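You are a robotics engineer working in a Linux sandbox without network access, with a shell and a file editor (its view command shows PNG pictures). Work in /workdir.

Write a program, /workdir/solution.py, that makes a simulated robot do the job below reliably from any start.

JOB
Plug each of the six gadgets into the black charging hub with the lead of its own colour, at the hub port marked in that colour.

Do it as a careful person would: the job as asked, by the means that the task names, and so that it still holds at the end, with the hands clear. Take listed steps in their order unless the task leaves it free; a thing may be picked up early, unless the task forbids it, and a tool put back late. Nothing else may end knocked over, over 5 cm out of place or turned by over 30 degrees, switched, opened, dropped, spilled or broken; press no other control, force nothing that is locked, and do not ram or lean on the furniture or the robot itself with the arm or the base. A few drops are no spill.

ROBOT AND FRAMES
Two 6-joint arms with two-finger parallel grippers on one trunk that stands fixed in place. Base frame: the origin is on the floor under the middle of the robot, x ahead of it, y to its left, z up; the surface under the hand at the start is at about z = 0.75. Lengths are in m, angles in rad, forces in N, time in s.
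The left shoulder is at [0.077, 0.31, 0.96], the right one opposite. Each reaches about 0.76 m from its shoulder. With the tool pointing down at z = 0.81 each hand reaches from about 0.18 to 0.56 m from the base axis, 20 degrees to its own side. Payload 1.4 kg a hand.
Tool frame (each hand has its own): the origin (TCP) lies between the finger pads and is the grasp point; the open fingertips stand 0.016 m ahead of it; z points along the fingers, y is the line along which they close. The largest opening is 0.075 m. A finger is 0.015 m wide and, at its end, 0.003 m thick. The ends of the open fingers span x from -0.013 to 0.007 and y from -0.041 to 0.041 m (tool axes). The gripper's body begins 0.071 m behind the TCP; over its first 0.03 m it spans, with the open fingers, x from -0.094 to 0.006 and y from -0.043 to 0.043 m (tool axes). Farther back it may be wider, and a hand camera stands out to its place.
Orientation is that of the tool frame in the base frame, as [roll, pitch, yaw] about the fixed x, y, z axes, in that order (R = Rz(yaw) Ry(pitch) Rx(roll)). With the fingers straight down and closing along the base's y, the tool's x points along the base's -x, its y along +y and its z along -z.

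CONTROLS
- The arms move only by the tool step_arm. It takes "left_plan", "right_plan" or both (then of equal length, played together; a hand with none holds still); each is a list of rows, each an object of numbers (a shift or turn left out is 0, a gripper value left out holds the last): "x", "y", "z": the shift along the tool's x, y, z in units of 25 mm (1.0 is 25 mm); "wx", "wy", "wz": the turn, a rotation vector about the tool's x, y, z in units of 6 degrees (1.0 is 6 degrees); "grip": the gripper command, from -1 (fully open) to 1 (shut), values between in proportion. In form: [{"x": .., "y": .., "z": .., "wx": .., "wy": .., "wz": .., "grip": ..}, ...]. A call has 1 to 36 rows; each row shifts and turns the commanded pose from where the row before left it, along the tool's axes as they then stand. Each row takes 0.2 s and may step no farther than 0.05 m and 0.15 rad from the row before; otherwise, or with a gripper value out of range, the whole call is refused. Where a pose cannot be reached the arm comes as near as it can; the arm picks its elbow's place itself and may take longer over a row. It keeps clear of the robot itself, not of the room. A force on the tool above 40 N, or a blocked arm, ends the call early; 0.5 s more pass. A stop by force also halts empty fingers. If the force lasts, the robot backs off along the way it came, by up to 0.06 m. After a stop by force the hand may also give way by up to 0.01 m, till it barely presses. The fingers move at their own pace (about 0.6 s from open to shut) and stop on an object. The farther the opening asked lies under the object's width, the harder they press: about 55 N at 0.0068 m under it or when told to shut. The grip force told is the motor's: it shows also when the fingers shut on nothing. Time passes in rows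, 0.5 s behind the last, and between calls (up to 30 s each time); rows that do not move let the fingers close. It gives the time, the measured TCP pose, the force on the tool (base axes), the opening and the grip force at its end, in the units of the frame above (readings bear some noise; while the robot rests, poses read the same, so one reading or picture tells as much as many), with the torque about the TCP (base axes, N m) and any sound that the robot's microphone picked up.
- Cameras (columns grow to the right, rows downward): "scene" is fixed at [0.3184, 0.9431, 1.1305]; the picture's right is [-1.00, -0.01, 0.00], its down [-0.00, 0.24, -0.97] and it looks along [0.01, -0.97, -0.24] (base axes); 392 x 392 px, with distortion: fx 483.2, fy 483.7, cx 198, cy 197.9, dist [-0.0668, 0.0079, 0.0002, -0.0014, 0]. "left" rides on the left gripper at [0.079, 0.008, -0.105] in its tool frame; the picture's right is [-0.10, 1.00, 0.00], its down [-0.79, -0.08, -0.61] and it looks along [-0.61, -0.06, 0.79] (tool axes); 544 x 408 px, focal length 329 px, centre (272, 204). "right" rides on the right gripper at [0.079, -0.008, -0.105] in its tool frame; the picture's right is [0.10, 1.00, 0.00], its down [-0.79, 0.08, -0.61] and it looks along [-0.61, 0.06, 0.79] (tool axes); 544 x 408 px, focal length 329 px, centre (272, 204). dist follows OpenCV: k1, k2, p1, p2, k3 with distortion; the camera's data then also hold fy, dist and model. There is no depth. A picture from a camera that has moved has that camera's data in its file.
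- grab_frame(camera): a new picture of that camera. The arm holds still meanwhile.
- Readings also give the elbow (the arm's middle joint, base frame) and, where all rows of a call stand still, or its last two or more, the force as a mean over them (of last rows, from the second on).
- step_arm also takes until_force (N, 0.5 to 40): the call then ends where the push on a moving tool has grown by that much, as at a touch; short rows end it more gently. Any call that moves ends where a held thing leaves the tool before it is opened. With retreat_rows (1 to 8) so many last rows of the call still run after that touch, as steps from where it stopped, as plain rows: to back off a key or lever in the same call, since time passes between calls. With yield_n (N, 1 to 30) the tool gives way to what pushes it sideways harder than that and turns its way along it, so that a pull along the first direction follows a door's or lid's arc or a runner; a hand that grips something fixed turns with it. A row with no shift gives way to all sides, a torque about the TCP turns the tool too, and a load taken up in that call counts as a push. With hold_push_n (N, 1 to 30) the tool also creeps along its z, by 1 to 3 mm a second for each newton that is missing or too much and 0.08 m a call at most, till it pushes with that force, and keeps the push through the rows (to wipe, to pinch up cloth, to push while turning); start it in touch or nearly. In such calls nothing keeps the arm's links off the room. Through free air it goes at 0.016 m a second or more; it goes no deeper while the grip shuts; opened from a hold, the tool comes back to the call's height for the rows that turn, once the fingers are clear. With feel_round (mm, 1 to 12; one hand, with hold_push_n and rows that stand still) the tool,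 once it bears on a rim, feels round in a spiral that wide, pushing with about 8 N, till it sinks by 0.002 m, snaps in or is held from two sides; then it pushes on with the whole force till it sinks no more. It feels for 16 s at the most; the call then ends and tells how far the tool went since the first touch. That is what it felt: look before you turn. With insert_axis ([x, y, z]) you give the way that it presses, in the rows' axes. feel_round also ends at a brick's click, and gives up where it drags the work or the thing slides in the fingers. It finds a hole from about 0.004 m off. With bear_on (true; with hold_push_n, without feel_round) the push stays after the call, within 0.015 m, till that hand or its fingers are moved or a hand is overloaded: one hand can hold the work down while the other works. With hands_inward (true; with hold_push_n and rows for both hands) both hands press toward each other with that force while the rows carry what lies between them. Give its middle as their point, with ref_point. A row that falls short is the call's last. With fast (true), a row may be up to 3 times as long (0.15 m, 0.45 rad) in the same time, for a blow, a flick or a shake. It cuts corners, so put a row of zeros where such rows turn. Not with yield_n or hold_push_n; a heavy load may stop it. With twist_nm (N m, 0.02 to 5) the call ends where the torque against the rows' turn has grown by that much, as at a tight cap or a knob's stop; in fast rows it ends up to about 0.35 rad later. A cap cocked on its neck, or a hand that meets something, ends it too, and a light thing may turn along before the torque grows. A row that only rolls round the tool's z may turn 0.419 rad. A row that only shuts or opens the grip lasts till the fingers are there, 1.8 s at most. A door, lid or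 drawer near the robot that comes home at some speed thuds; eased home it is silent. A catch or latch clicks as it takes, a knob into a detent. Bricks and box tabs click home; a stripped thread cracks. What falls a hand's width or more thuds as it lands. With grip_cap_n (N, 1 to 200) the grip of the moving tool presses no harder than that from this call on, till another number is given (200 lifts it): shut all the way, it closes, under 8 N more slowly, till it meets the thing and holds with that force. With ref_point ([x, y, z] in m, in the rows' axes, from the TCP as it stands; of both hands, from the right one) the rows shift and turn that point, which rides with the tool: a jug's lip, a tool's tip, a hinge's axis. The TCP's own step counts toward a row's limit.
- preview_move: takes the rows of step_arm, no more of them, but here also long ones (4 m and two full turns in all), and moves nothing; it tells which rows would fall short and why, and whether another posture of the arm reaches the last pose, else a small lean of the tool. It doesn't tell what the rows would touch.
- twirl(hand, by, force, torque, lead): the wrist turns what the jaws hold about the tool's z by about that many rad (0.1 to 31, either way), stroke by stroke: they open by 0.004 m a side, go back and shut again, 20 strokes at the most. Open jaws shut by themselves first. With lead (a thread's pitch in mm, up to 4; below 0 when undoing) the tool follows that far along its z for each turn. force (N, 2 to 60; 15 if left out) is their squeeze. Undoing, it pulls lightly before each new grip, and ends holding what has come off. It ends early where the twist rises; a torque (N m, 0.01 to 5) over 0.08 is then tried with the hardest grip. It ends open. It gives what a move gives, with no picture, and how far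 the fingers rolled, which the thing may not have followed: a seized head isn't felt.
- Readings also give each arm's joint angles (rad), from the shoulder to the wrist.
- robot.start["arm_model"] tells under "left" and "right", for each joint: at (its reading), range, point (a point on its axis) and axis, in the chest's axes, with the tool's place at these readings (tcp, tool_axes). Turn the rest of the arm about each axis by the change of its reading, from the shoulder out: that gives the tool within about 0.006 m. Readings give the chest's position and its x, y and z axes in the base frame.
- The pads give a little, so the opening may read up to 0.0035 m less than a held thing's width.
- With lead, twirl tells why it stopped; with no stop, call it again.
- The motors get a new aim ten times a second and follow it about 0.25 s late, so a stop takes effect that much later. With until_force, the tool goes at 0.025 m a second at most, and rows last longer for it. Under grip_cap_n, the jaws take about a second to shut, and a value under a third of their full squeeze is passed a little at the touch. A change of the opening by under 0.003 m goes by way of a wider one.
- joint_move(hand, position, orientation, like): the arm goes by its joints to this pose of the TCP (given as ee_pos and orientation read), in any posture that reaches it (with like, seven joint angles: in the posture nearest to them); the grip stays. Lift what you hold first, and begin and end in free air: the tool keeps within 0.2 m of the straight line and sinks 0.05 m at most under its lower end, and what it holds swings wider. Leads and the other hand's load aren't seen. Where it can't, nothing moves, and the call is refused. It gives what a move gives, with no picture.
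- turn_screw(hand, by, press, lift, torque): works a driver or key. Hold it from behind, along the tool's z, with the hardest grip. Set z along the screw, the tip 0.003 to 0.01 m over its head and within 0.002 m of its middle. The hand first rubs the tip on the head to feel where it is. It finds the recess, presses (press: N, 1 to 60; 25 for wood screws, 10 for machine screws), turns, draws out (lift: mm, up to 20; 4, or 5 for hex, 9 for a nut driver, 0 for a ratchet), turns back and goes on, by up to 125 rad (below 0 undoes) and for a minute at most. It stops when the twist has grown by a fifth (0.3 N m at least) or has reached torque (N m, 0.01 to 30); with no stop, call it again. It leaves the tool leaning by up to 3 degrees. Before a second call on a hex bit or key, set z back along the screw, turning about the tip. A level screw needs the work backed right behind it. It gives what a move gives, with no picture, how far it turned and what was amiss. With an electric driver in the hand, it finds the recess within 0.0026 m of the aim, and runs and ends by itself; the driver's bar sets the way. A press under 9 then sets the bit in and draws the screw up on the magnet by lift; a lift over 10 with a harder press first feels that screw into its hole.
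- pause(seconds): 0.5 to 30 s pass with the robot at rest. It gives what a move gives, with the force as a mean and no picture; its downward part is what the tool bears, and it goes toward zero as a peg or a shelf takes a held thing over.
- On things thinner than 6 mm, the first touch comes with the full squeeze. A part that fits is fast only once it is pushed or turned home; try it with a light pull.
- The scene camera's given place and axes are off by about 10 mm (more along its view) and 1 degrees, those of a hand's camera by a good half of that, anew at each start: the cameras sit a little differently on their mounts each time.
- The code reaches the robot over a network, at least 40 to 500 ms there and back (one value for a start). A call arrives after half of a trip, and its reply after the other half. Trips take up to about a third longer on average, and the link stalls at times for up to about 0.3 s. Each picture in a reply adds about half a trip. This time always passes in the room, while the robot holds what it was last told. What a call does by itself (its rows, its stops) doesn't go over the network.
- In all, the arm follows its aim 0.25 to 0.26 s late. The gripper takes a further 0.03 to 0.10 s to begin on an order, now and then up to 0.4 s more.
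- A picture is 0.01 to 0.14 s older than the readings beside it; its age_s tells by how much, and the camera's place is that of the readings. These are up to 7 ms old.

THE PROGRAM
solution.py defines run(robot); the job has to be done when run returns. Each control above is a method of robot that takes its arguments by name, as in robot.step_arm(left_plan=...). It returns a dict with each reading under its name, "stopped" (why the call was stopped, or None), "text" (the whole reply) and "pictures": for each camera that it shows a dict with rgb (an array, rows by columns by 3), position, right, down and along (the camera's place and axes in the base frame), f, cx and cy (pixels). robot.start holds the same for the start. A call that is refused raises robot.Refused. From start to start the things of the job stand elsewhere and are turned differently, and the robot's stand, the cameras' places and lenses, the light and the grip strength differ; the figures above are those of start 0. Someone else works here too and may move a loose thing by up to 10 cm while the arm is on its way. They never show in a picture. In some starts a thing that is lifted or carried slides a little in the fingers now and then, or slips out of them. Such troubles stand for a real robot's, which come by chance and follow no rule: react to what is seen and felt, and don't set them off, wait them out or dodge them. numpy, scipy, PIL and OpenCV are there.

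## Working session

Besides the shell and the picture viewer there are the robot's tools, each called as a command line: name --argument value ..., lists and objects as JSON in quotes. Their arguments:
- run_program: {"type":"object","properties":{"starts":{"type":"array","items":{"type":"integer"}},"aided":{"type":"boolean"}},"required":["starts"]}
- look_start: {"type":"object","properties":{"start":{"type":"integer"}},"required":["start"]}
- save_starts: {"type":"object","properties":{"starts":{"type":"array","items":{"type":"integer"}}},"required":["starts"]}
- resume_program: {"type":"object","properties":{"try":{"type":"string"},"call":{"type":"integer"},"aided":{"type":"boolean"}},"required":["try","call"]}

Start 0 reads:
clock: 0.0
left_ee_pos: [0.2695, 0.4551, 1.0123]
left_orientation: [3.117, 0.007, -3.14]
left_contact_force: [-0.4, 0.1, 0.1]
left_moment: [0.05, 0.03, 0.02]
left_grip_width: 0.075
left_gripper_force: 0.0
left_joint angles: [-0.539, 0.086, 0.0, 1.607, 1.431, 1.588, -0.538]
left_elbow: [0.0972, 0.322, 1.223]
right_ee_pos: [0.2905, -0.1639, 1.0133]
right_orientation: [3.131, 0.002, -3.142]
right_contact_force: [0.1, 0.7, -0.3]
right_moment: [0.01, 0.02, 0.03]
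right_grip_width: 0.075
right_gripper_force: 0.0
right_joint angles: [0.456, 0.133, 0.0, 1.552, 1.452, 1.562, 0.456]
right_elbow: [0.1089, -0.2761, 1.2219]
chest position: [0.0002, -0.0, 0.9602]
chest axes: [[1.0, 0.0, 0.0], [0.0, 1.0, 0.0], [0.0, 0.0, 1.0]]
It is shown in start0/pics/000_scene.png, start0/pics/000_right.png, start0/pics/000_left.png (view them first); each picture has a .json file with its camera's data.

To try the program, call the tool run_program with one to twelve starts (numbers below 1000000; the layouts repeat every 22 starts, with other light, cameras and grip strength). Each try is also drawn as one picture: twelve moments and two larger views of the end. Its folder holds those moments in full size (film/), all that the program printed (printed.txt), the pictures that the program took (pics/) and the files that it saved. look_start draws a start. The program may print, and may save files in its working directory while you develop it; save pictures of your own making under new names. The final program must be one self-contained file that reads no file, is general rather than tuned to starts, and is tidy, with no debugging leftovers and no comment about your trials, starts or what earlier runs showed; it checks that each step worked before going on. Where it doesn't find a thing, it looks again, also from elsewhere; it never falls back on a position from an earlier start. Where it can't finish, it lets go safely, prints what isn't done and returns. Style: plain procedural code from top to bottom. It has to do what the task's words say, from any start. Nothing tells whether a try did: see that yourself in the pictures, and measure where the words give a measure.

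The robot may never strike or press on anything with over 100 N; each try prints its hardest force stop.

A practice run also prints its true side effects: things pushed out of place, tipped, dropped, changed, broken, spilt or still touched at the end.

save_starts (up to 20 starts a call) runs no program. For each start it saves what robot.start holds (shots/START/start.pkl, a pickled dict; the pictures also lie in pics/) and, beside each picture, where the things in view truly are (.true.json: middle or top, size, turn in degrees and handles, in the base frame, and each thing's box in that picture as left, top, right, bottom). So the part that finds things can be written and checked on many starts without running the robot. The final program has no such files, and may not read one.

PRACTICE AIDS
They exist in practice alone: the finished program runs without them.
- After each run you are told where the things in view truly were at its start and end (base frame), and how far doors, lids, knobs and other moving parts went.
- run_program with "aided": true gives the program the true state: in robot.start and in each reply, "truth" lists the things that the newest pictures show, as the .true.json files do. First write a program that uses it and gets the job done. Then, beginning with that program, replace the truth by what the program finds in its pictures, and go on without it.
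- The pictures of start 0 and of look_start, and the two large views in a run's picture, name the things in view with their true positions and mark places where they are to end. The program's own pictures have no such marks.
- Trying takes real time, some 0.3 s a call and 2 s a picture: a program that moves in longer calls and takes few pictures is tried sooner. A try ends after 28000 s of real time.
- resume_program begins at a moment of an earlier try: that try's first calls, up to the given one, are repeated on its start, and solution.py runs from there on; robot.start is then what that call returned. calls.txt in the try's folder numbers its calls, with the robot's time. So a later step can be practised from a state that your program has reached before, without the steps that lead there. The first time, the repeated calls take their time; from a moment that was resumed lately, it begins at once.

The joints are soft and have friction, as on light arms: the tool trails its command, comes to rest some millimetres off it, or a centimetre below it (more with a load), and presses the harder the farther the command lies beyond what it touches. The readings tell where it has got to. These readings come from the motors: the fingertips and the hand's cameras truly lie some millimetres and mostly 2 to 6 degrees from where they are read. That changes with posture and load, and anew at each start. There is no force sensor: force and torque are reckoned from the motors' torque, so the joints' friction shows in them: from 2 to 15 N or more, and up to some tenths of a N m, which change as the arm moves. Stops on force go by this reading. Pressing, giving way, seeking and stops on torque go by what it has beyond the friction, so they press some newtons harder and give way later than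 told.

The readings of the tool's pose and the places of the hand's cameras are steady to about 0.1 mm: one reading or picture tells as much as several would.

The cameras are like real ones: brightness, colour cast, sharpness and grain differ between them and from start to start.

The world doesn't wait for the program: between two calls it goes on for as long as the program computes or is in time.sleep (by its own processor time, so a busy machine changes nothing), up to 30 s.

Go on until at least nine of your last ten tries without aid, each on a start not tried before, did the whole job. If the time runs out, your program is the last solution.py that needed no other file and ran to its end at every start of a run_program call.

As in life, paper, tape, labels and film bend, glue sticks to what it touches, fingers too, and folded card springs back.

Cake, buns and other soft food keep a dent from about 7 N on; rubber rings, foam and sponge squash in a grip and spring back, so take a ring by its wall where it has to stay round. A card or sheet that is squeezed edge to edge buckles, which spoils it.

```bash
cd /workdir; ls -laR . | head -50; for f in start0/pics/*.json; do echo $f; cat $f; echo; done; nproc; free -g; python3 -c "import cv2, scipy, numpy; print(cv2.__version__, scipy.__version__, numpy.__version__)"
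```

```text
.:
total 16
drwxr-xr-x  4 agent agent 4096 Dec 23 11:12 .
drwxr-xr-x 22 root  root  4096 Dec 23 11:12 ..
drwxr-xr-x  2 agent agent 4096 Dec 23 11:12 pics
drwxr-xr-x  3 agent agent 4096 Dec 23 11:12 start0

./pics:
total 8
drwxr-xr-x 2 agent agent 4096 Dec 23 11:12 .
drwxr-xr-x 4 agent agent 4096 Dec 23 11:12 ..

./start0:
total 12
drwxr-xr-x 3 agent agent 4096 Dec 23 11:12 .
drwxr-xr-x 4 agent agent 4096 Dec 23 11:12 ..
drwxr-xr-x 2 agent agent 4096 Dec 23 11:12 pics

./start0/pics:
total 792
drwxr-xr-x 2 agent agent   4096 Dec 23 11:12 .
drwxr-xr-x 3 agent agent   4096 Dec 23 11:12 ..
-rw-r--r-- 1 agent agent    199 Jan  1  1970 000_left.json
-rw-r--r-- 1 agent agent 289921 Jan  1  1970 000_left.png
-rw-r--r-- 1 agent agent    199 Jan  1  1970 000_right.json
-rw-r--r-- 1 agent agent 298786 Jan  1  1970 000_right.png
-rw-r--r-- 1 agent agent    274 Jan  1  1970 000_scene.json
-rw-r--r-- 1 agent agent 197465 Jan  1  1970 000_scene.png
start0/pics/000_left.json
{"position": [0.1897, 0.4608, 1.1165], "right": [0.0957, 0.9952, 0.0241], "down": [0.7831, -0.0902, 0.6154], "along": [0.6146, -0.0401, -0.7879], "f": 329.3, "cx": 272.0, "cy": 204.0, "age_s": 0.054}
start0/pics/000_right.json
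{"position": [0.2107, -0.1721, 1.1178], "right": [-0.0979, 0.9951, 0.0094], "down": [0.7853, 0.0713, 0.6151], "along": [0.6114, 0.0676, -0.7885], "f": 329.3, "cx": 272.0, "cy": 204.0, "age_s": 0.037}
start0/pics/000_scene.json
{"position": [0.3184, 0.9431, 1.1305], "right": [-1.0, -0.0059, 0.0], "down": [-0.0014, 0.2368, -0.9716], "along": [0.0057, -0.9715, -0.2368], "f": 483.2, "cx": 198.0, "cy": 197.9, "fy": 483.7, "dist": [-0.0668, 0.0079, 0.0002, -0.0014, 0], "model": "radial", "age_s": 0.04}
2
               total        used        free      shared  buff/cache   available
Mem:               3           0           3           0           0           3
Swap:              0           0           0
4.12.0 1.16.1 2.3.5
```

View /workdir/start0/pics/000_scene.png

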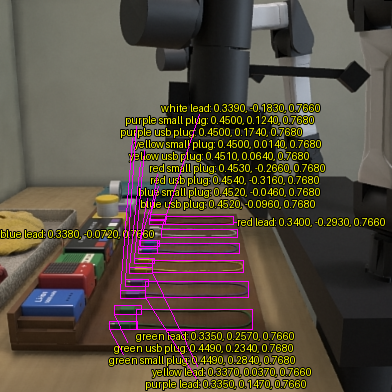

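View /workdir/start0/pics/000_right.png

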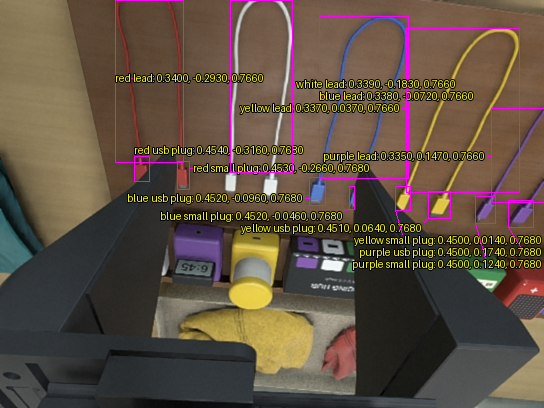

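View /workdir/start0/pics/000_left.png

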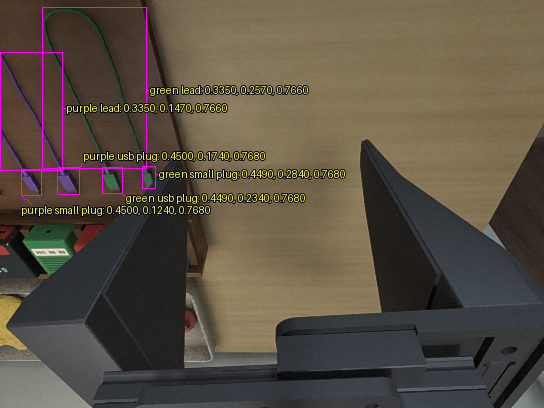

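save_starts --starts '[0,1,2,3,4,5,6,7,8,9,10,11]'

```text
shots/0: start.pkl, pics/000_scene.true.json, pics/000_right.true.json, pics/000_left.true.json
shots/1: start.pkl, pics/000_scene.true.json, pics/000_right.true.json, pics/000_left.true.json
shots/2: start.pkl, pics/000_scene.true.json, pics/000_right.true.json, pics/000_left.true.json
shots/3: start.pkl, pics/000_scene.true.json, pics/000_right.true.json, pics/000_left.true.json
shots/4: start.pkl, pics/000_scene.true.json, pics/000_right.true.json, pics/000_left.true.json
shots/5: start.pkl, pics/000_scene.true.json, pics/000_right.true.json, pics/000_left.true.json
shots/6: start.pkl, pics/000_scene.true.json, pics/000_right.true.json, pics/000_left.true.json
shots/7: start.pkl, pics/000_scene.true.json, pics/000_right.true.json, pics/000_left.true.json
shots/8: start.pkl, pics/000_scene.true.json, pics/000_right.true.json, pics/000_left.true.json
shots/9: start.pkl, pics/000_scene.true.json, pics/000_right.true.json, pics/000_left.true.json
shots/10: start.pkl, pics/000_scene.true.json, pics/000_right.true.json, pics/000_left.true.json
shots/11: start.pkl, pics/000_scene.true.json, pics/000_right.true.json, pics/000_left.true.json
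```

look_start --start 1

```text
clock: 0.0
left_ee_pos: [0.2839, 0.4318, 1.0115]
left_orientation: [3.123, -0.002, 3.141]
left_contact_force: [-0.4, -0.3, -0.6]
left_moment: [0.02, -0.02, -0.03]
left_grip_width: 0.075
left_gripper_force: 0.2
left_joint angles: [-0.447, 0.099, 0.0, 1.595, 1.44, 1.59, -0.447]
left_elbow: [0.102, 0.32, 1.2229]
right_ee_pos: [0.326, -0.224, 1.0132]
right_orientation: [3.135, 0.005, 3.14]
right_contact_force: [0.3, -0.7, -0.6]
right_moment: [-0.01, 0.01, 0.01]
right_grip_width: 0.075
right_gripper_force: 0.1
right_joint angles: [0.237, 0.182, 0.0, 1.494, 1.459, 1.566, 0.239]
right_elbow: [0.126, -0.284, 1.22]
chest position: [0.0001, 0.0002, 0.9601]
chest axes: [[1.0, 0.0, 0.0], [0.0, 1.0, 0.0], [0.0, 0.0, 1.0]]
pictures: runs/002_start1/pics/000_scene.png, runs/002_start1/pics/000_right.png, runs/002_start1/pics/000_left.png
```

```bash
cd /workdir; ls -R shots/0 runs; python3 -c "
import pickle,json
s=pickle.load(open('shots/0/start.pkl','rb'))
for k,v in s.items():
    if k=='pictures':
        for c,p in v.items(): print(c,{a:(b if a!='rgb' else b.shape) for a,b in p.items()})
    else: print(k,repr(v))
for c in ['scene','right','left']:
    print(c); 
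    d=json.load(open(f'shots/0/pics/000_{c}.true.json'))
    if isinstance(d,list):
        for e in d: print(e)
    else: print(d)
"
```

```text
runs:
002_start1

runs/002_start1:
pics

runs/002_start1/pics:
000_left.json
000_left.png
000_right.json
000_right.png
000_scene.json
000_scene.png

shots/0:
pics
start.pkl

shots/0/pics:
000_left.json
000_left.png
000_left.true.json
000_right.json
000_right.png
000_right.true.json
000_scene.json
000_scene.png
000_scene.true.json
stopped None
text 'clock: 0.0\nleft_ee_pos: [0.2695, 0.4551, 1.0123]\nleft_orientation: [3.117, 0.007, -3.14]\nleft_contact_force: [-0.4, 0.1, 0.1]\nleft_moment: [0.05, 0.03, 0.02]\nleft_grip_width: 0.075\nleft_gripper_force: 0.0\nleft_joint angles: [-0.539, 0.086, 0.0, 1.607, 1.431, 1.588, -0.538]\nleft_elbow: [0.0972, 0.322, 1.223]\nright_ee_pos: [0.2905, -0.1639, 1.0133]\nright_orientation: [3.131, 0.002, -3.142]\nright_contact_force: [0.1, 0.7, -0.3]\nright_moment: [0.01, 0.02, 0.03]\nright_grip_width: 0.075\nright_gripper_force: 0.0\nright_joint angles: [0.456, 0.133, 0.0, 1.552, 1.452, 1.562, 0.456]\nright_elbow: [0.1089, -0.2761, 1.2219]\nchest position: [0.0002, -0.0, 0.9602]\nchest axes: [[1.0, 0.0, 0.0], [0.0, 1.0, 0.0], [0.0, 0.0, 1.0]]'
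clock 0.0
left_ee_pos [0.2695, 0.4551, 1.0123]
left_orientation [3.117, 0.007, -3.14]
left_contact_force [-0.4, 0.1, 0.1]
left_moment [0.05, 0.03, 0.02]
left_grip_width 0.075
left_gripper_force 0.0
left_joint angles [-0.539, 0.086, 0.0, 1.607, 1.431, 1.588, -0.538]
left_elbow [0.0972, 0.322, 1.223]
right_ee_pos [0.2905, -0.1639, 1.0133]
right_orientation [3.131, 0.002, -3.142]
right_contact_force [0.1, 0.7, -0.3]
right_moment [0.01, 0.02, 0.03]
right_grip_width 0.075
right_gripper_force 0.0
right_joint angles [0.456, 0.133, 0.0, 1.552, 1.452, 1.562, 0.456]
right_elbow [0.1089, -0.2761, 1.2219]
chest position [0.0002, -0.0, 0.9602]
chest axes [[1.0, 0.0, 0.0], [0.0, 1.0, 0.0], [0.0, 0.0, 1.0]]
scene {'position': array([0.3184, 0.9431, 1.1305]), 'right': array([-1.    , -0.0059,  0.    ]), 'down': array([-0.0014,  0.2368, -0.9716]), 'along': array([ 0.0057, -0.9715, -0.2368]), 'f': 483.2, 'cx': 198.0, 'cy': 197.9, 'fy': 483.7, 'dist': array([-0.0668,  0.0079,  0.0002, -0.0014,  0.    ]), 'model': 'radial', 'age_s': 0.04, 'rgb': (392, 392, 3)}
right {'position': array([ 0.2107, -0.1721,  1.1178]), 'right': array([-0.0979,  0.9951,  0.0094]), 'down': array([0.7853, 0.0713, 0.6151]), 'along': array([ 0.6114,  0.0676, -0.7885]), 'f': 329.3, 'cx': 272.0, 'cy': 204.0, 'age_s': 0.037, 'rgb': (408, 544, 3)}
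left {'position': array([0.1897, 0.4608, 1.1165]), 'right': array([0.0957, 0.9952, 0.0241]), 'down': array([ 0.7831, -0.0902,  0.6154]), 'along': array([ 0.6146, -0.0401, -0.7879]), 'f': 329.3, 'cx': 272.0, 'cy': 204.0, 'age_s': 0.054, 'rgb': (408, 544, 3)}
arm_model {'left': {'at': [-0.53983, 0.08604, 0.0, 1.60658, 1.43152, 1.5879, -0.53791], 'range': [[-2.58309, 3.01942], [-1.53589, 2.05949], [0.0, 0.0], [0.03491, 3.05433], [-1.53589, 1.53589], [0.03491, 3.10669], [-2.05949, 2.05949]], 'point': [[0.06, 0.3, -0.0409], [0.0772, 0.3103, 0.0], [0.0772, 0.3103, 0.0], [0.0966, 0.3219, 0.263], [0.3115, 0.4507, 0.2928], [0.3465, 0.4717, 0.2195], [0.3128, 0.4522, 0.1835]], 'axis': [[0.0, 0.0, -1.0], [-0.514, 0.8578, 0.0], [0.0, 0.0, 0.0], [-0.514, 0.8578, 0.0], [-0.514, 0.8578, 0.0], [0.8577, 0.5139, 0.0175], [-0.0062, -0.0237, 0.9997]], 'slides': [False, False, False, False, False, False, False], 'tcp': [0.2696, 0.4552, 0.0523], 'tool_axes': [[-1.0, -0.002, -0.0062], [-0.0022, 0.9997, 0.0237], [0.0062, 0.0237, -0.9997]]}, 'right': {'at': [0.4564, 0.1323, 0.0, 1.5516, 1.45142, 1.56259, 0.45588], 'range': [[-2.58309, 3.01942], [-1.53589, 2.05949], [0.0, 0.0], [0.03491, 3.05433], [-1.53589, 1.53589], [0.03491, 3.10669], [-2.05949, 2.05949]], 'point': [[0.06, -0.3, -0.0409], [0.0779, -0.2912, 0.0], [0.0779, -0.2912, 0.0], [0.1092, -0.2758, 0.2617], [0.3338, -0.1656, 0.2937], [0.3697, -0.148, 0.2199], [0.3343, -0.165, 0.1844]], 'axis': [[0.0, 0.0, 1.0], [-0.4407, 0.8976, 0.0], [0.0, 0.0, 0.0], [-0.4407, 0.8976, 0.0], [-0.4407, 0.8976, 0.0], [-0.8976, -0.4407, -0.0063], [0.0021, 0.0102, -0.9999]], 'slides': [False, False, False, False, False, False, False], 'tcp': [0.2906, -0.1637, 0.0533], 'tool_axes': [[-1.0, -0.0006, -0.0021], [-0.0006, 0.9999, 0.0102], [0.0021, 0.0102, -0.9999]]}}
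scene
{'time_s': 0.0, 'things': [{'name': 'blue lead', 'centre': [0.338, -0.072, 0.766], 'corners': [[0.262, -0.053, 0.766], [0.264, -0.091, 0.766], [0.433, -0.097, 0.768], [0.433, -0.047, 0.768]], 'top_z': 0.768, 'box': [157, 243, 239, 253]}, {'name': 'blue usb plug', 'centre': [0.452, -0.096, 0.768], 'size': [0.016, 0.009, 0.042], 'yaw': -89.0, 'tilt': 90, 'foot_top_z': [0.764, 0.773], 'box': [140, 240, 159, 246]}, {'name': 'blue small plug', 'centre': [0.452, -0.046, 0.768], 'size': [0.012, 0.009, 0.042], 'yaw': -89.0, 'tilt': 90, 'foot_top_z': [0.764, 0.773], 'box': [138, 248, 157, 253]}, {'name': 'red lead', 'centre': [0.34, -0.293, 0.766], 'corners': [[0.262, -0.277, 0.766], [0.264, -0.314, 0.766], [0.435, -0.317, 0.768], [0.435, -0.267, 0.768]], 'top_z': 0.768, 'box': [165, 216, 233, 224]}, {'name': 'red usb plug', 'centre': [0.454, -0.316, 0.768], 'size': [0.016, 0.009, 0.042], 'yaw': -89.0, 'tilt': 90, 'foot_top_z': [0.764, 0.773], 'box': [150, 214, 166, 219]}, {'name': 'red small plug', 'centre': [0.453, -0.266, 0.768], 'size': [0.012, 0.009, 0.04], 'yaw': -89.0, 'tilt': 90, 'foot_top_z': [0.764, 0.773], 'box': [149, 220, 165, 224]}, {'name': 'green lead', 'centre': [0.335, 0.257, 0.766], 'corners': [[0.259, 0.276, 0.766], [0.259, 0.237, 0.766], [0.43, 0.233, 0.768], [0.43, 0.283, 0.768]], 'top_z': 0.768, 'box': [136, 309, 252, 329]}, {'name': 'green usb plug', 'centre': [0.449, 0.234, 0.768], 'size': [0.016, 0.009, 0.042], 'yaw': -89.0, 'tilt': 90, 'foot_top_z': [0.764, 0.773], 'box': [114, 305, 141, 314]}, {'name': 'green small plug', 'centre': [0.449, 0.284, 0.768], 'size': [0.012, 0.009, 0.042], 'yaw': -89.0, 'tilt': 90, 'foot_top_z': [0.764, 0.773], 'box': [109, 321, 137, 329]}, {'name': 'yellow lead', 'centre': [0.337, 0.037, 0.766], 'corners': [[0.257, 0.055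, 0.766], [0.256, 0.022, 0.766], [0.432, 0.013, 0.768], [0.432, 0.063, 0.768]], 'top_z': 0.768, 'box': [152, 260, 243, 272]}, {'name': 'yellow usb plug', 'centre': [0.451, 0.064, 0.768], 'size': [0.016, 0.009, 0.042], 'yaw': -89.0, 'tilt': 90, 'foot_top_z': [0.764, 0.773], 'box': [129, 267, 152, 273]}, {'name': 'yellow small plug', 'centre': [0.45, 0.014, 0.768], 'size': [0.012, 0.009, 0.04], 'yaw': -89.0, 'tilt': 90, 'foot_top_z': [0.764, 0.773], 'box': [134, 258, 154, 263]}, {'name': 'purple lead', 'centre': [0.335, 0.147, 0.766], 'corners': [[0.256, 0.165, 0.766], [0.255, 0.132, 0.766], [0.431, 0.123, 0.768], [0.431, 0.173, 0.768]], 'top_z': 0.768, 'box': [145, 281, 248, 297]}, {'name': 'purple usb plug', 'centre': [0.45, 0.174, 0.768], 'size': [0.016, 0.009, 0.042], 'yaw': -89.0, 'tilt': 90, 'foot_top_z': [0.764, 0.773], 'box': [120, 290, 145, 298]}, {'name': 'purple small plug', 'centre': [0.45, 0.124, 0.768], 'size': [0.012, 0.009, 0.042], 'yaw': -89.0, 'tilt': 90, 'foot_top_z': [0.764, 0.773], 'box': [125, 279, 148, 286]}, {'name': 'white lead', 'centre': [0.339, -0.183, 0.766], 'corners': [[0.257, -0.169, 0.766], [0.258, -0.198, 0.766], [0.434, -0.207, 0.768], [0.434, -0.157, 0.768]], 'top_z': 0.768, 'box': [161, 229, 237, 237]}]}
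right
{'time_s': 0.0, 'things': [{'name': 'blue lead', 'centre': [0.338, -0.072, 0.766], 'corners': [[0.262, -0.053, 0.766], [0.264, -0.091, 0.766], [0.433, -0.097, 0.768], [0.433, -0.047, 0.768]], 'top_z': 0.768, 'box': [319, 16, 408, 178]}, {'name': 'blue usb plug', 'centre': [0.452, -0.096, 0.768], 'size': [0.016, 0.009, 0.042], 'yaw': -89.0, 'tilt': 90, 'foot_top_z': [0.764, 0.773], 'box': [309, 177, 325, 205]}, {'name': 'blue small plug', 'centre': [0.452, -0.046, 0.768], 'size': [0.012, 0.009, 0.042], 'yaw': -89.0, 'tilt': 90, 'foot_top_z': [0.764, 0.773], 'box': [349, 186, 354, 209]}, {'name': 'red lead', 'centre': [0.34, -0.293, 0.766], 'corners': [[0.262, -0.277, 0.766], [0.264, -0.314, 0.766], [0.435, -0.317, 0.768], [0.435, -0.267, 0.768]], 'top_z': 0.768, 'box': [115, 0, 183, 162]}, {'name': 'red usb plug', 'centre': [0.454, -0.316, 0.768], 'size': [0.016, 0.009, 0.042], 'yaw': -89.0, 'tilt': 90, 'foot_top_z': [0.764, 0.773], 'box': [134, 156, 149, 181]}, {'name': 'red small plug', 'centre': [0.453, -0.266, 0.768], 'size': [0.012, 0.009, 0.04], 'yaw': -89.0, 'tilt': 90, 'foot_top_z': [0.764, 0.773], 'box': [177, 161, 189, 189]}, {'name': 'green lead', 'centre': [0.335, 0.257, 0.766], 'corners': [[0.259, 0.276, 0.766], [0.259, 0.237, 0.766], [0.43, 0.233, 0.768], [0.43, 0.283, 0.768]], 'top_z': 0.768}, {'name': 'green usb plug', 'centre': [0.449, 0.234, 0.768], 'size': [0.016, 0.009, 0.042], 'yaw': -89.0, 'tilt': 90, 'foot_top_z': [0.764, 0.773]}, {'name': 'green small plug', 'centre': [0.449, 0.284, 0.768], 'size': [0.012, 0.009, 0.042], 'yaw': -89.0, 'tilt': 90, 'foot_top_z': [0.764, 0.773]}, {'name': 'yellow lead', 'centre': [0.337, 0.037, 0.766], 'corners': [[0.257, 0.055, 0.766], [0.256, 0.022, 0.766], [0.432, 0.013, 0.768], [0.432, 0.063, 0.768]], 'top_z':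 0.768, 'box': [406, 28, 519, 192]}, {'name': 'yellow usb plug', 'centre': [0.451, 0.064, 0.768], 'size': [0.016, 0.009, 0.042], 'yaw': -89.0, 'tilt': 90, 'foot_top_z': [0.764, 0.773], 'box': [428, 191, 450, 218]}, {'name': 'yellow small plug', 'centre': [0.45, 0.014, 0.768], 'size': [0.012, 0.009, 0.04], 'yaw': -89.0, 'tilt': 90, 'foot_top_z': [0.764, 0.773], 'box': [395, 186, 410, 210]}, {'name': 'purple lead', 'centre': [0.335, 0.147, 0.766], 'corners': [[0.256, 0.165, 0.766], [0.255, 0.132, 0.766], [0.431, 0.123, 0.768], [0.431, 0.173, 0.768]], 'top_z': 0.768, 'box': [491, 108, 544, 202]}, {'name': 'purple usb plug', 'centre': [0.45, 0.174, 0.768], 'size': [0.016, 0.009, 0.042], 'yaw': -89.0, 'tilt': 90, 'foot_top_z': [0.764, 0.773], 'box': [508, 200, 533, 227]}, {'name': 'purple small plug', 'centre': [0.45, 0.124, 0.768], 'size': [0.012, 0.009, 0.042], 'yaw': -89.0, 'tilt': 90, 'foot_top_z': [0.764, 0.773], 'box': [475, 196, 495, 223]}, {'name': 'white lead', 'centre': [0.339, -0.183, 0.766], 'corners': [[0.257, -0.169, 0.766], [0.258, -0.198, 0.766], [0.434, -0.207, 0.768], [0.434, -0.157, 0.768]], 'top_z': 0.768, 'box': [230, 0, 292, 172]}]}
left
{'time_s': 0.0, 'things': [{'name': 'blue lead', 'centre': [0.338, -0.072, 0.766], 'corners': [[0.262, -0.053, 0.766], [0.264, -0.091, 0.766], [0.433, -0.097, 0.768], [0.433, -0.047, 0.768]], 'top_z': 0.768}, {'name': 'blue usb plug', 'centre': [0.452, -0.096, 0.768], 'size': [0.016, 0.009, 0.042], 'yaw': -89.0, 'tilt': 90, 'foot_top_z': [0.764, 0.773]}, {'name': 'blue small plug', 'centre': [0.452, -0.046, 0.768], 'size': [0.012, 0.009, 0.042], 'yaw': -89.0, 'tilt': 90, 'foot_top_z': [0.764, 0.773]}, {'name': 'red lead', 'centre': [0.34, -0.293, 0.766], 'corners': [[0.262, -0.277, 0.766], [0.264, -0.314, 0.766], [0.435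, -0.317, 0.768], [0.435, -0.267, 0.768]], 'top_z': 0.768}, {'name': 'red usb plug', 'centre': [0.454, -0.316, 0.768], 'size': [0.016, 0.009, 0.042], 'yaw': -89.0, 'tilt': 90, 'foot_top_z': [0.764, 0.773]}, {'name': 'red small plug', 'centre': [0.453, -0.266, 0.768], 'size': [0.012, 0.009, 0.04], 'yaw': -89.0, 'tilt': 90, 'foot_top_z': [0.764, 0.773]}, {'name': 'green lead', 'centre': [0.335, 0.257, 0.766], 'corners': [[0.259, 0.276, 0.766], [0.259, 0.237, 0.766], [0.43, 0.233, 0.768], [0.43, 0.283, 0.768]], 'top_z': 0.768, 'box': [42, 7, 146, 168]}, {'name': 'green usb plug', 'centre': [0.449, 0.234, 0.768], 'size': [0.016, 0.009, 0.042], 'yaw': -89.0, 'tilt': 90, 'foot_top_z': [0.764, 0.773], 'box': [102, 167, 122, 193]}, {'name': 'green small plug', 'centre': [0.449, 0.284, 0.768], 'size': [0.012, 0.009, 0.042], 'yaw': -89.0, 'tilt': 90, 'foot_top_z': [0.764, 0.773], 'box': [142, 166, 155, 188]}, {'name': 'yellow lead', 'centre': [0.337, 0.037, 0.766], 'corners': [[0.257, 0.055, 0.766], [0.256, 0.022, 0.766], [0.432, 0.013, 0.768], [0.432, 0.063, 0.768]], 'top_z': 0.768}, {'name': 'yellow usb plug', 'centre': [0.451, 0.064, 0.768], 'size': [0.016, 0.009, 0.042], 'yaw': -89.0, 'tilt': 90, 'foot_top_z': [0.764, 0.773]}, {'name': 'yellow small plug', 'centre': [0.45, 0.014, 0.768], 'size': [0.012, 0.009, 0.04], 'yaw': -89.0, 'tilt': 90, 'foot_top_z': [0.764, 0.773]}, {'name': 'purple lead', 'centre': [0.335, 0.147, 0.766], 'corners': [[0.256, 0.165, 0.766], [0.255, 0.132, 0.766], [0.431, 0.123, 0.768], [0.431, 0.173, 0.768]], 'top_z': 0.768, 'box': [0, 52, 62, 170]}, {'name': 'purple usb plug', 'centre': [0.45, 0.174, 0.768], 'size': [0.016, 0.009, 0.042], 'yaw': -89.0, 'tilt': 90, 'foot_top_z': [0.764, 0.773], 'box': [57, 167, 79, 194]}, {'name': 'purple small plug', 'centre':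 [0.45, 0.124, 0.768], 'size': [0.012, 0.009, 0.042], 'yaw': -89.0, 'tilt': 90, 'foot_top_z': [0.764, 0.773], 'box': [21, 169, 41, 195]}, {'name': 'white lead', 'centre': [0.339, -0.183, 0.766], 'corners': [[0.257, -0.169, 0.766], [0.258, -0.198, 0.766], [0.434, -0.207, 0.768], [0.434, -0.157, 0.768]], 'top_z': 0.768}]}
```

```bash
cd /workdir; mkdir -p v; cat > mont.py <<'E'
import sys,cv2,numpy as np
def mont(files,out,cols=2,scale=1.0):
    ims=[cv2.imread(f) if isinstance(f,str) else f for f in files]
    ims=[cv2.resize(i,None,fx=scale,fy=scale,interpolation=cv2.INTER_CUBIC if scale>1 else cv2.INTER_AREA) for i in ims]
    h=max(i.shape[0] for i in ims);w=max(i.shape[1] for i in ims)
    rows=(len(ims)+cols-1)//cols
    M=np.zeros((rows*h,cols*w,3),np.uint8)
    for k,i in enumerate(ims):
        M[k//cols*h:k//cols*h+i.shape[0],k%cols*w:k%cols*w+i.shape[1]]=i
    cv2.imwrite(out,M)
if __name__=='__main__':
    mont(sys.argv[4:],sys.argv[1],int(sys.argv[2]),float(sys.argv[3]))
E
python3 mont.py v/a.png 3 1 shots/{0,1,2,3,4,5,6,7,8}/pics/000_right.png; python3 mont.py v/b.png 3 1.5 shots/{0,1,2,3,4,5}/pics/000_scene.png
```

```text
(no output)
```

View /workdir/v/a.png

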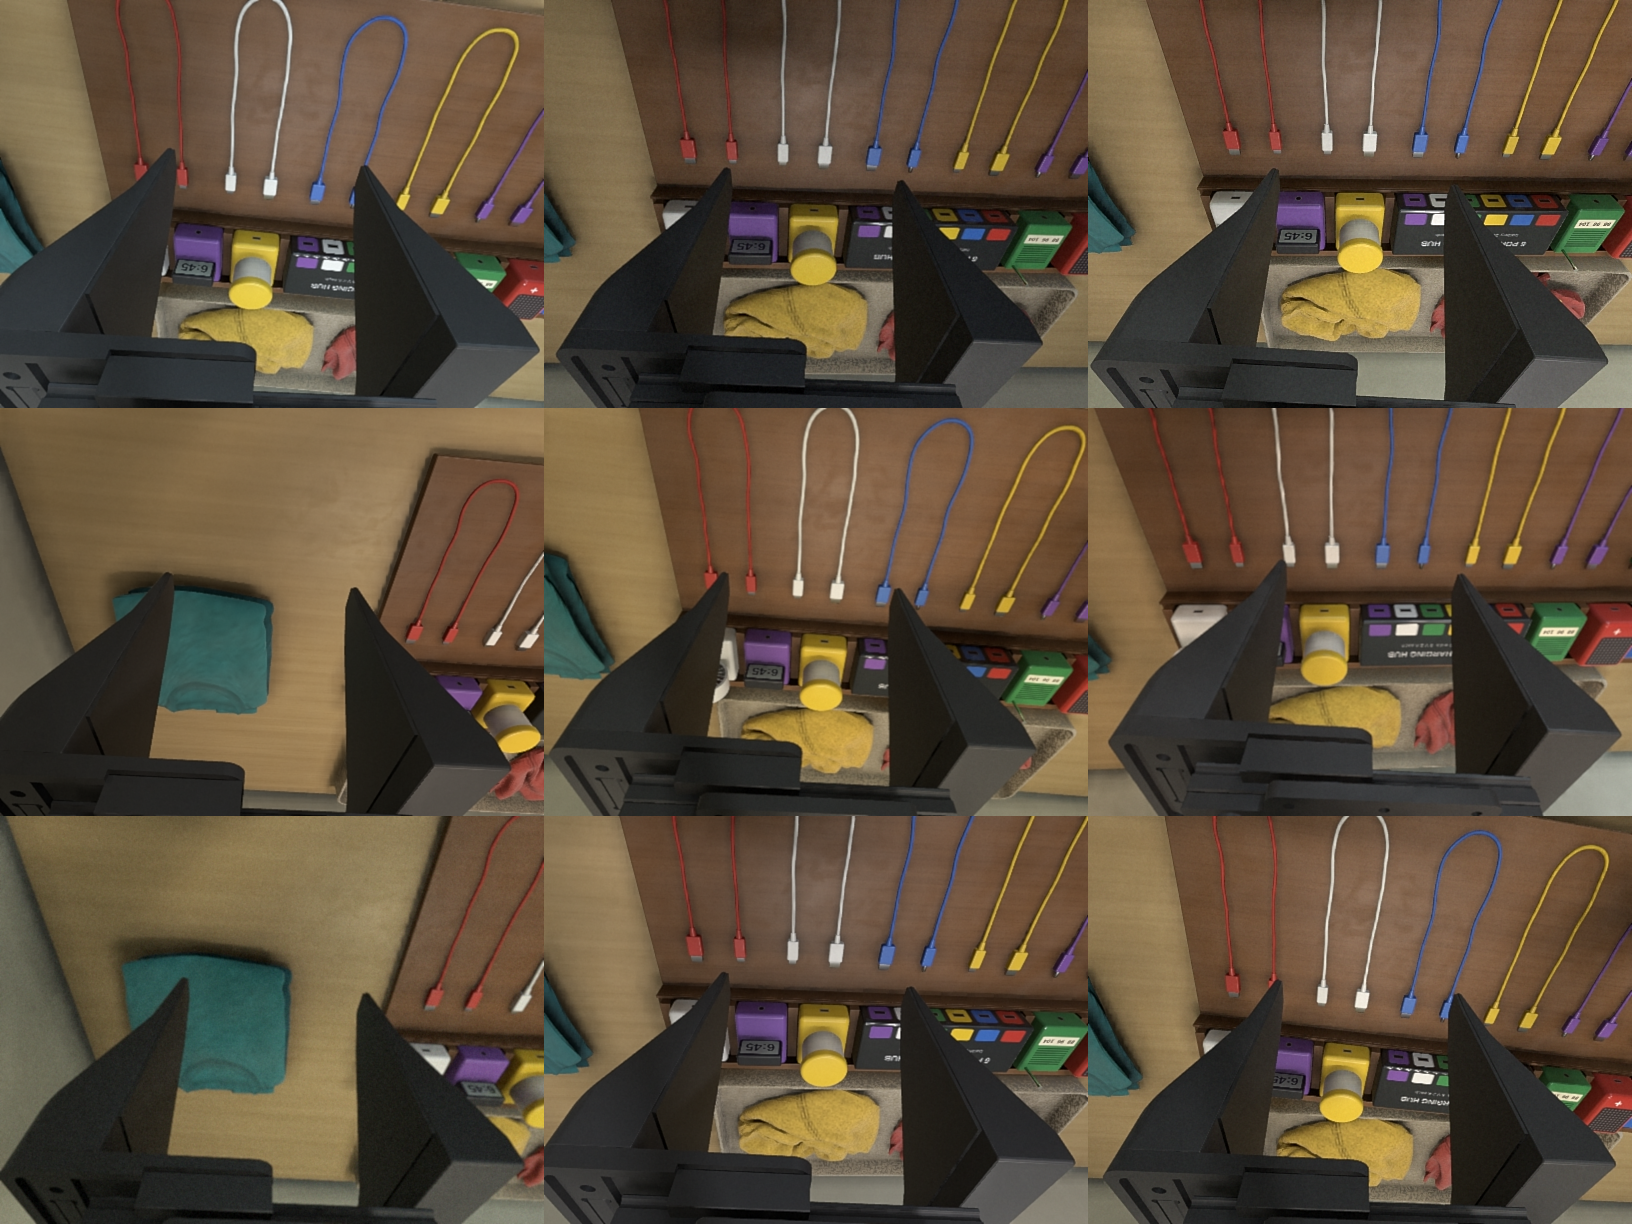

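View /workdir/v/b.png

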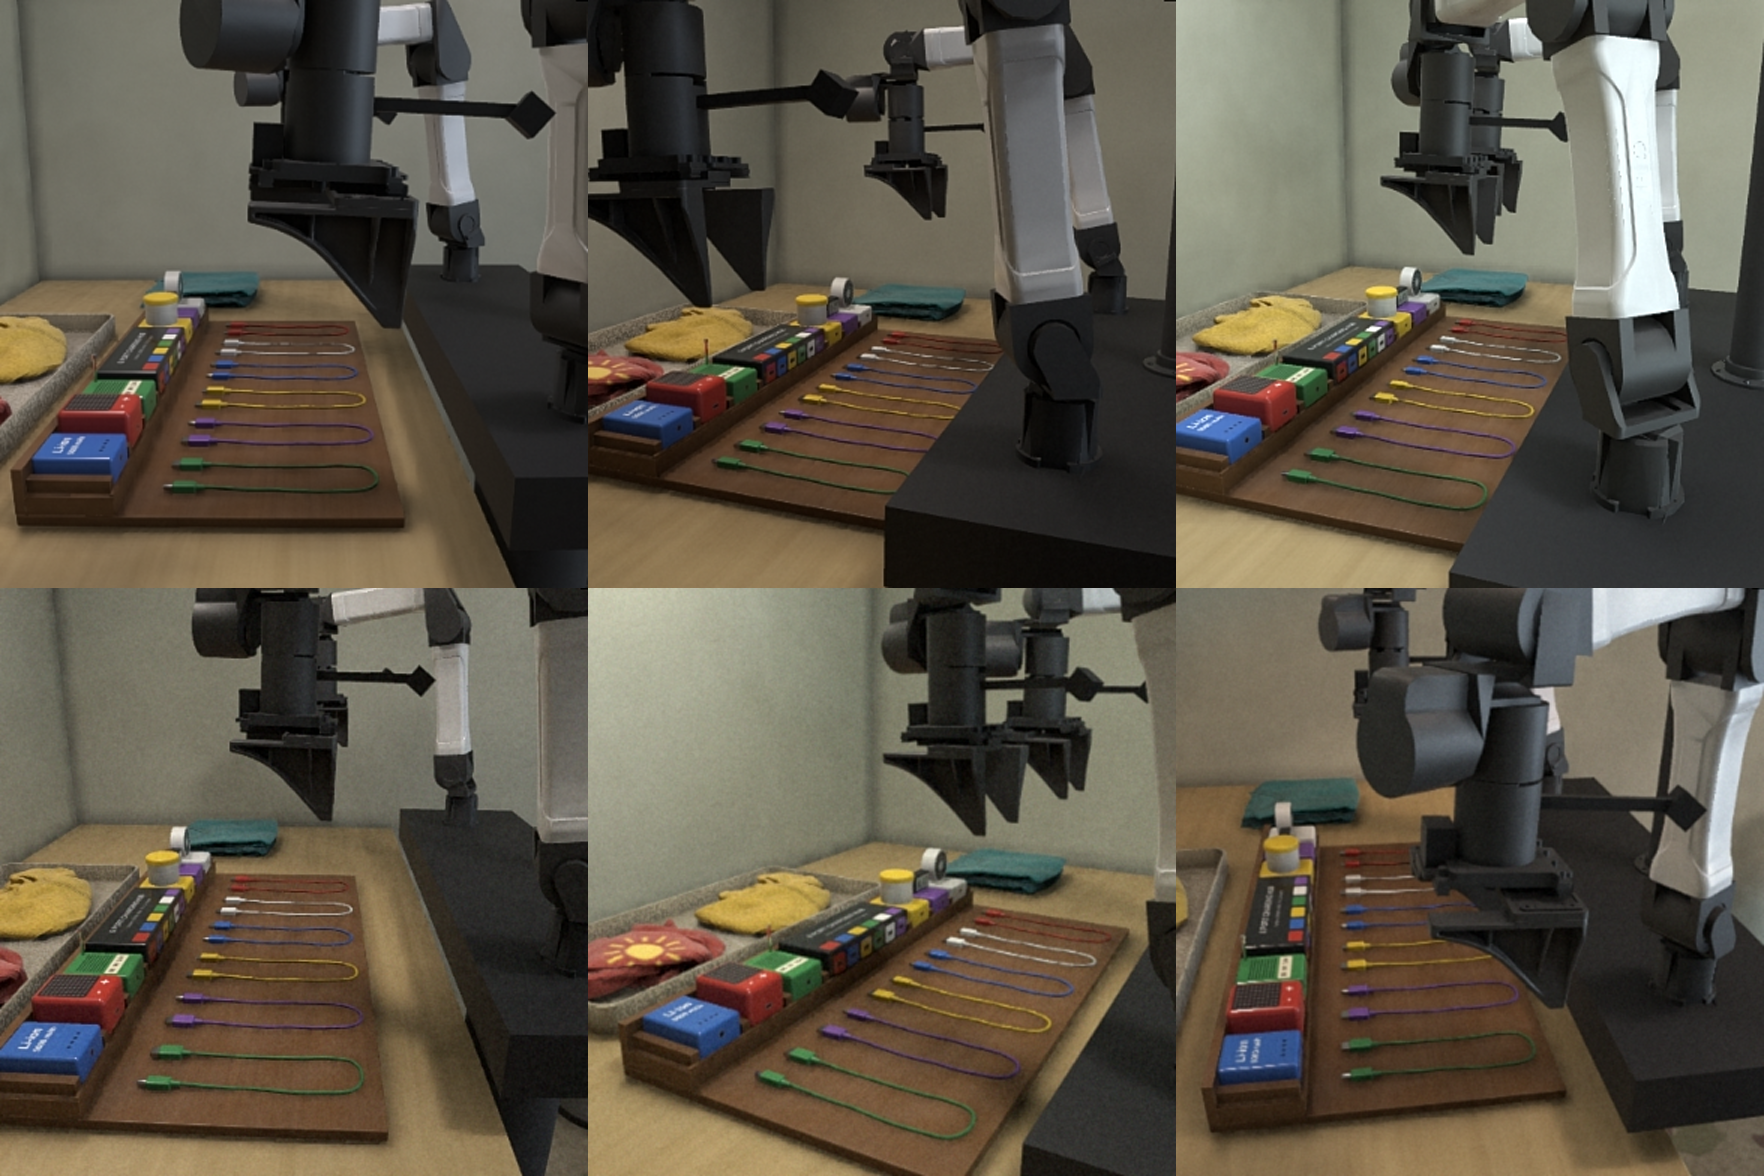

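save_starts --starts '[12,13,14,15,16,17,18,19,20,21,22,23]'

```text
shots/12: start.pkl, pics/000_scene.true.json, pics/000_right.true.json, pics/000_left.true.json
shots/13: start.pkl, pics/000_scene.true.json, pics/000_right.true.json, pics/000_left.true.json
shots/14: start.pkl, pics/000_scene.true.json, pics/000_right.true.json, pics/000_left.true.json
shots/15: start.pkl, pics/000_scene.true.json, pics/000_right.true.json, pics/000_left.true.json
shots/16: start.pkl, pics/000_scene.true.json, pics/000_right.true.json, pics/000_left.true.json
shots/17: start.pkl, pics/000_scene.true.json, pics/000_right.true.json, pics/000_left.true.json
shots/18: start.pkl, pics/000_scene.true.json, pics/000_right.true.json, pics/000_left.true.json
shots/19: start.pkl, pics/000_scene.true.json, pics/000_right.true.json, pics/000_left.true.json
shots/20: start.pkl, pics/000_scene.true.json, pics/000_right.true.json, pics/000_left.true.json
shots/21: start.pkl, pics/000_scene.true.json, pics/000_right.true.json, pics/000_left.true.json
shots/22: start.pkl, pics/000_scene.true.json, pics/000_right.true.json, pics/000_left.true.json
shots/23: start.pkl, pics/000_scene.true.json, pics/000_right.true.json, pics/000_left.true.json
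```

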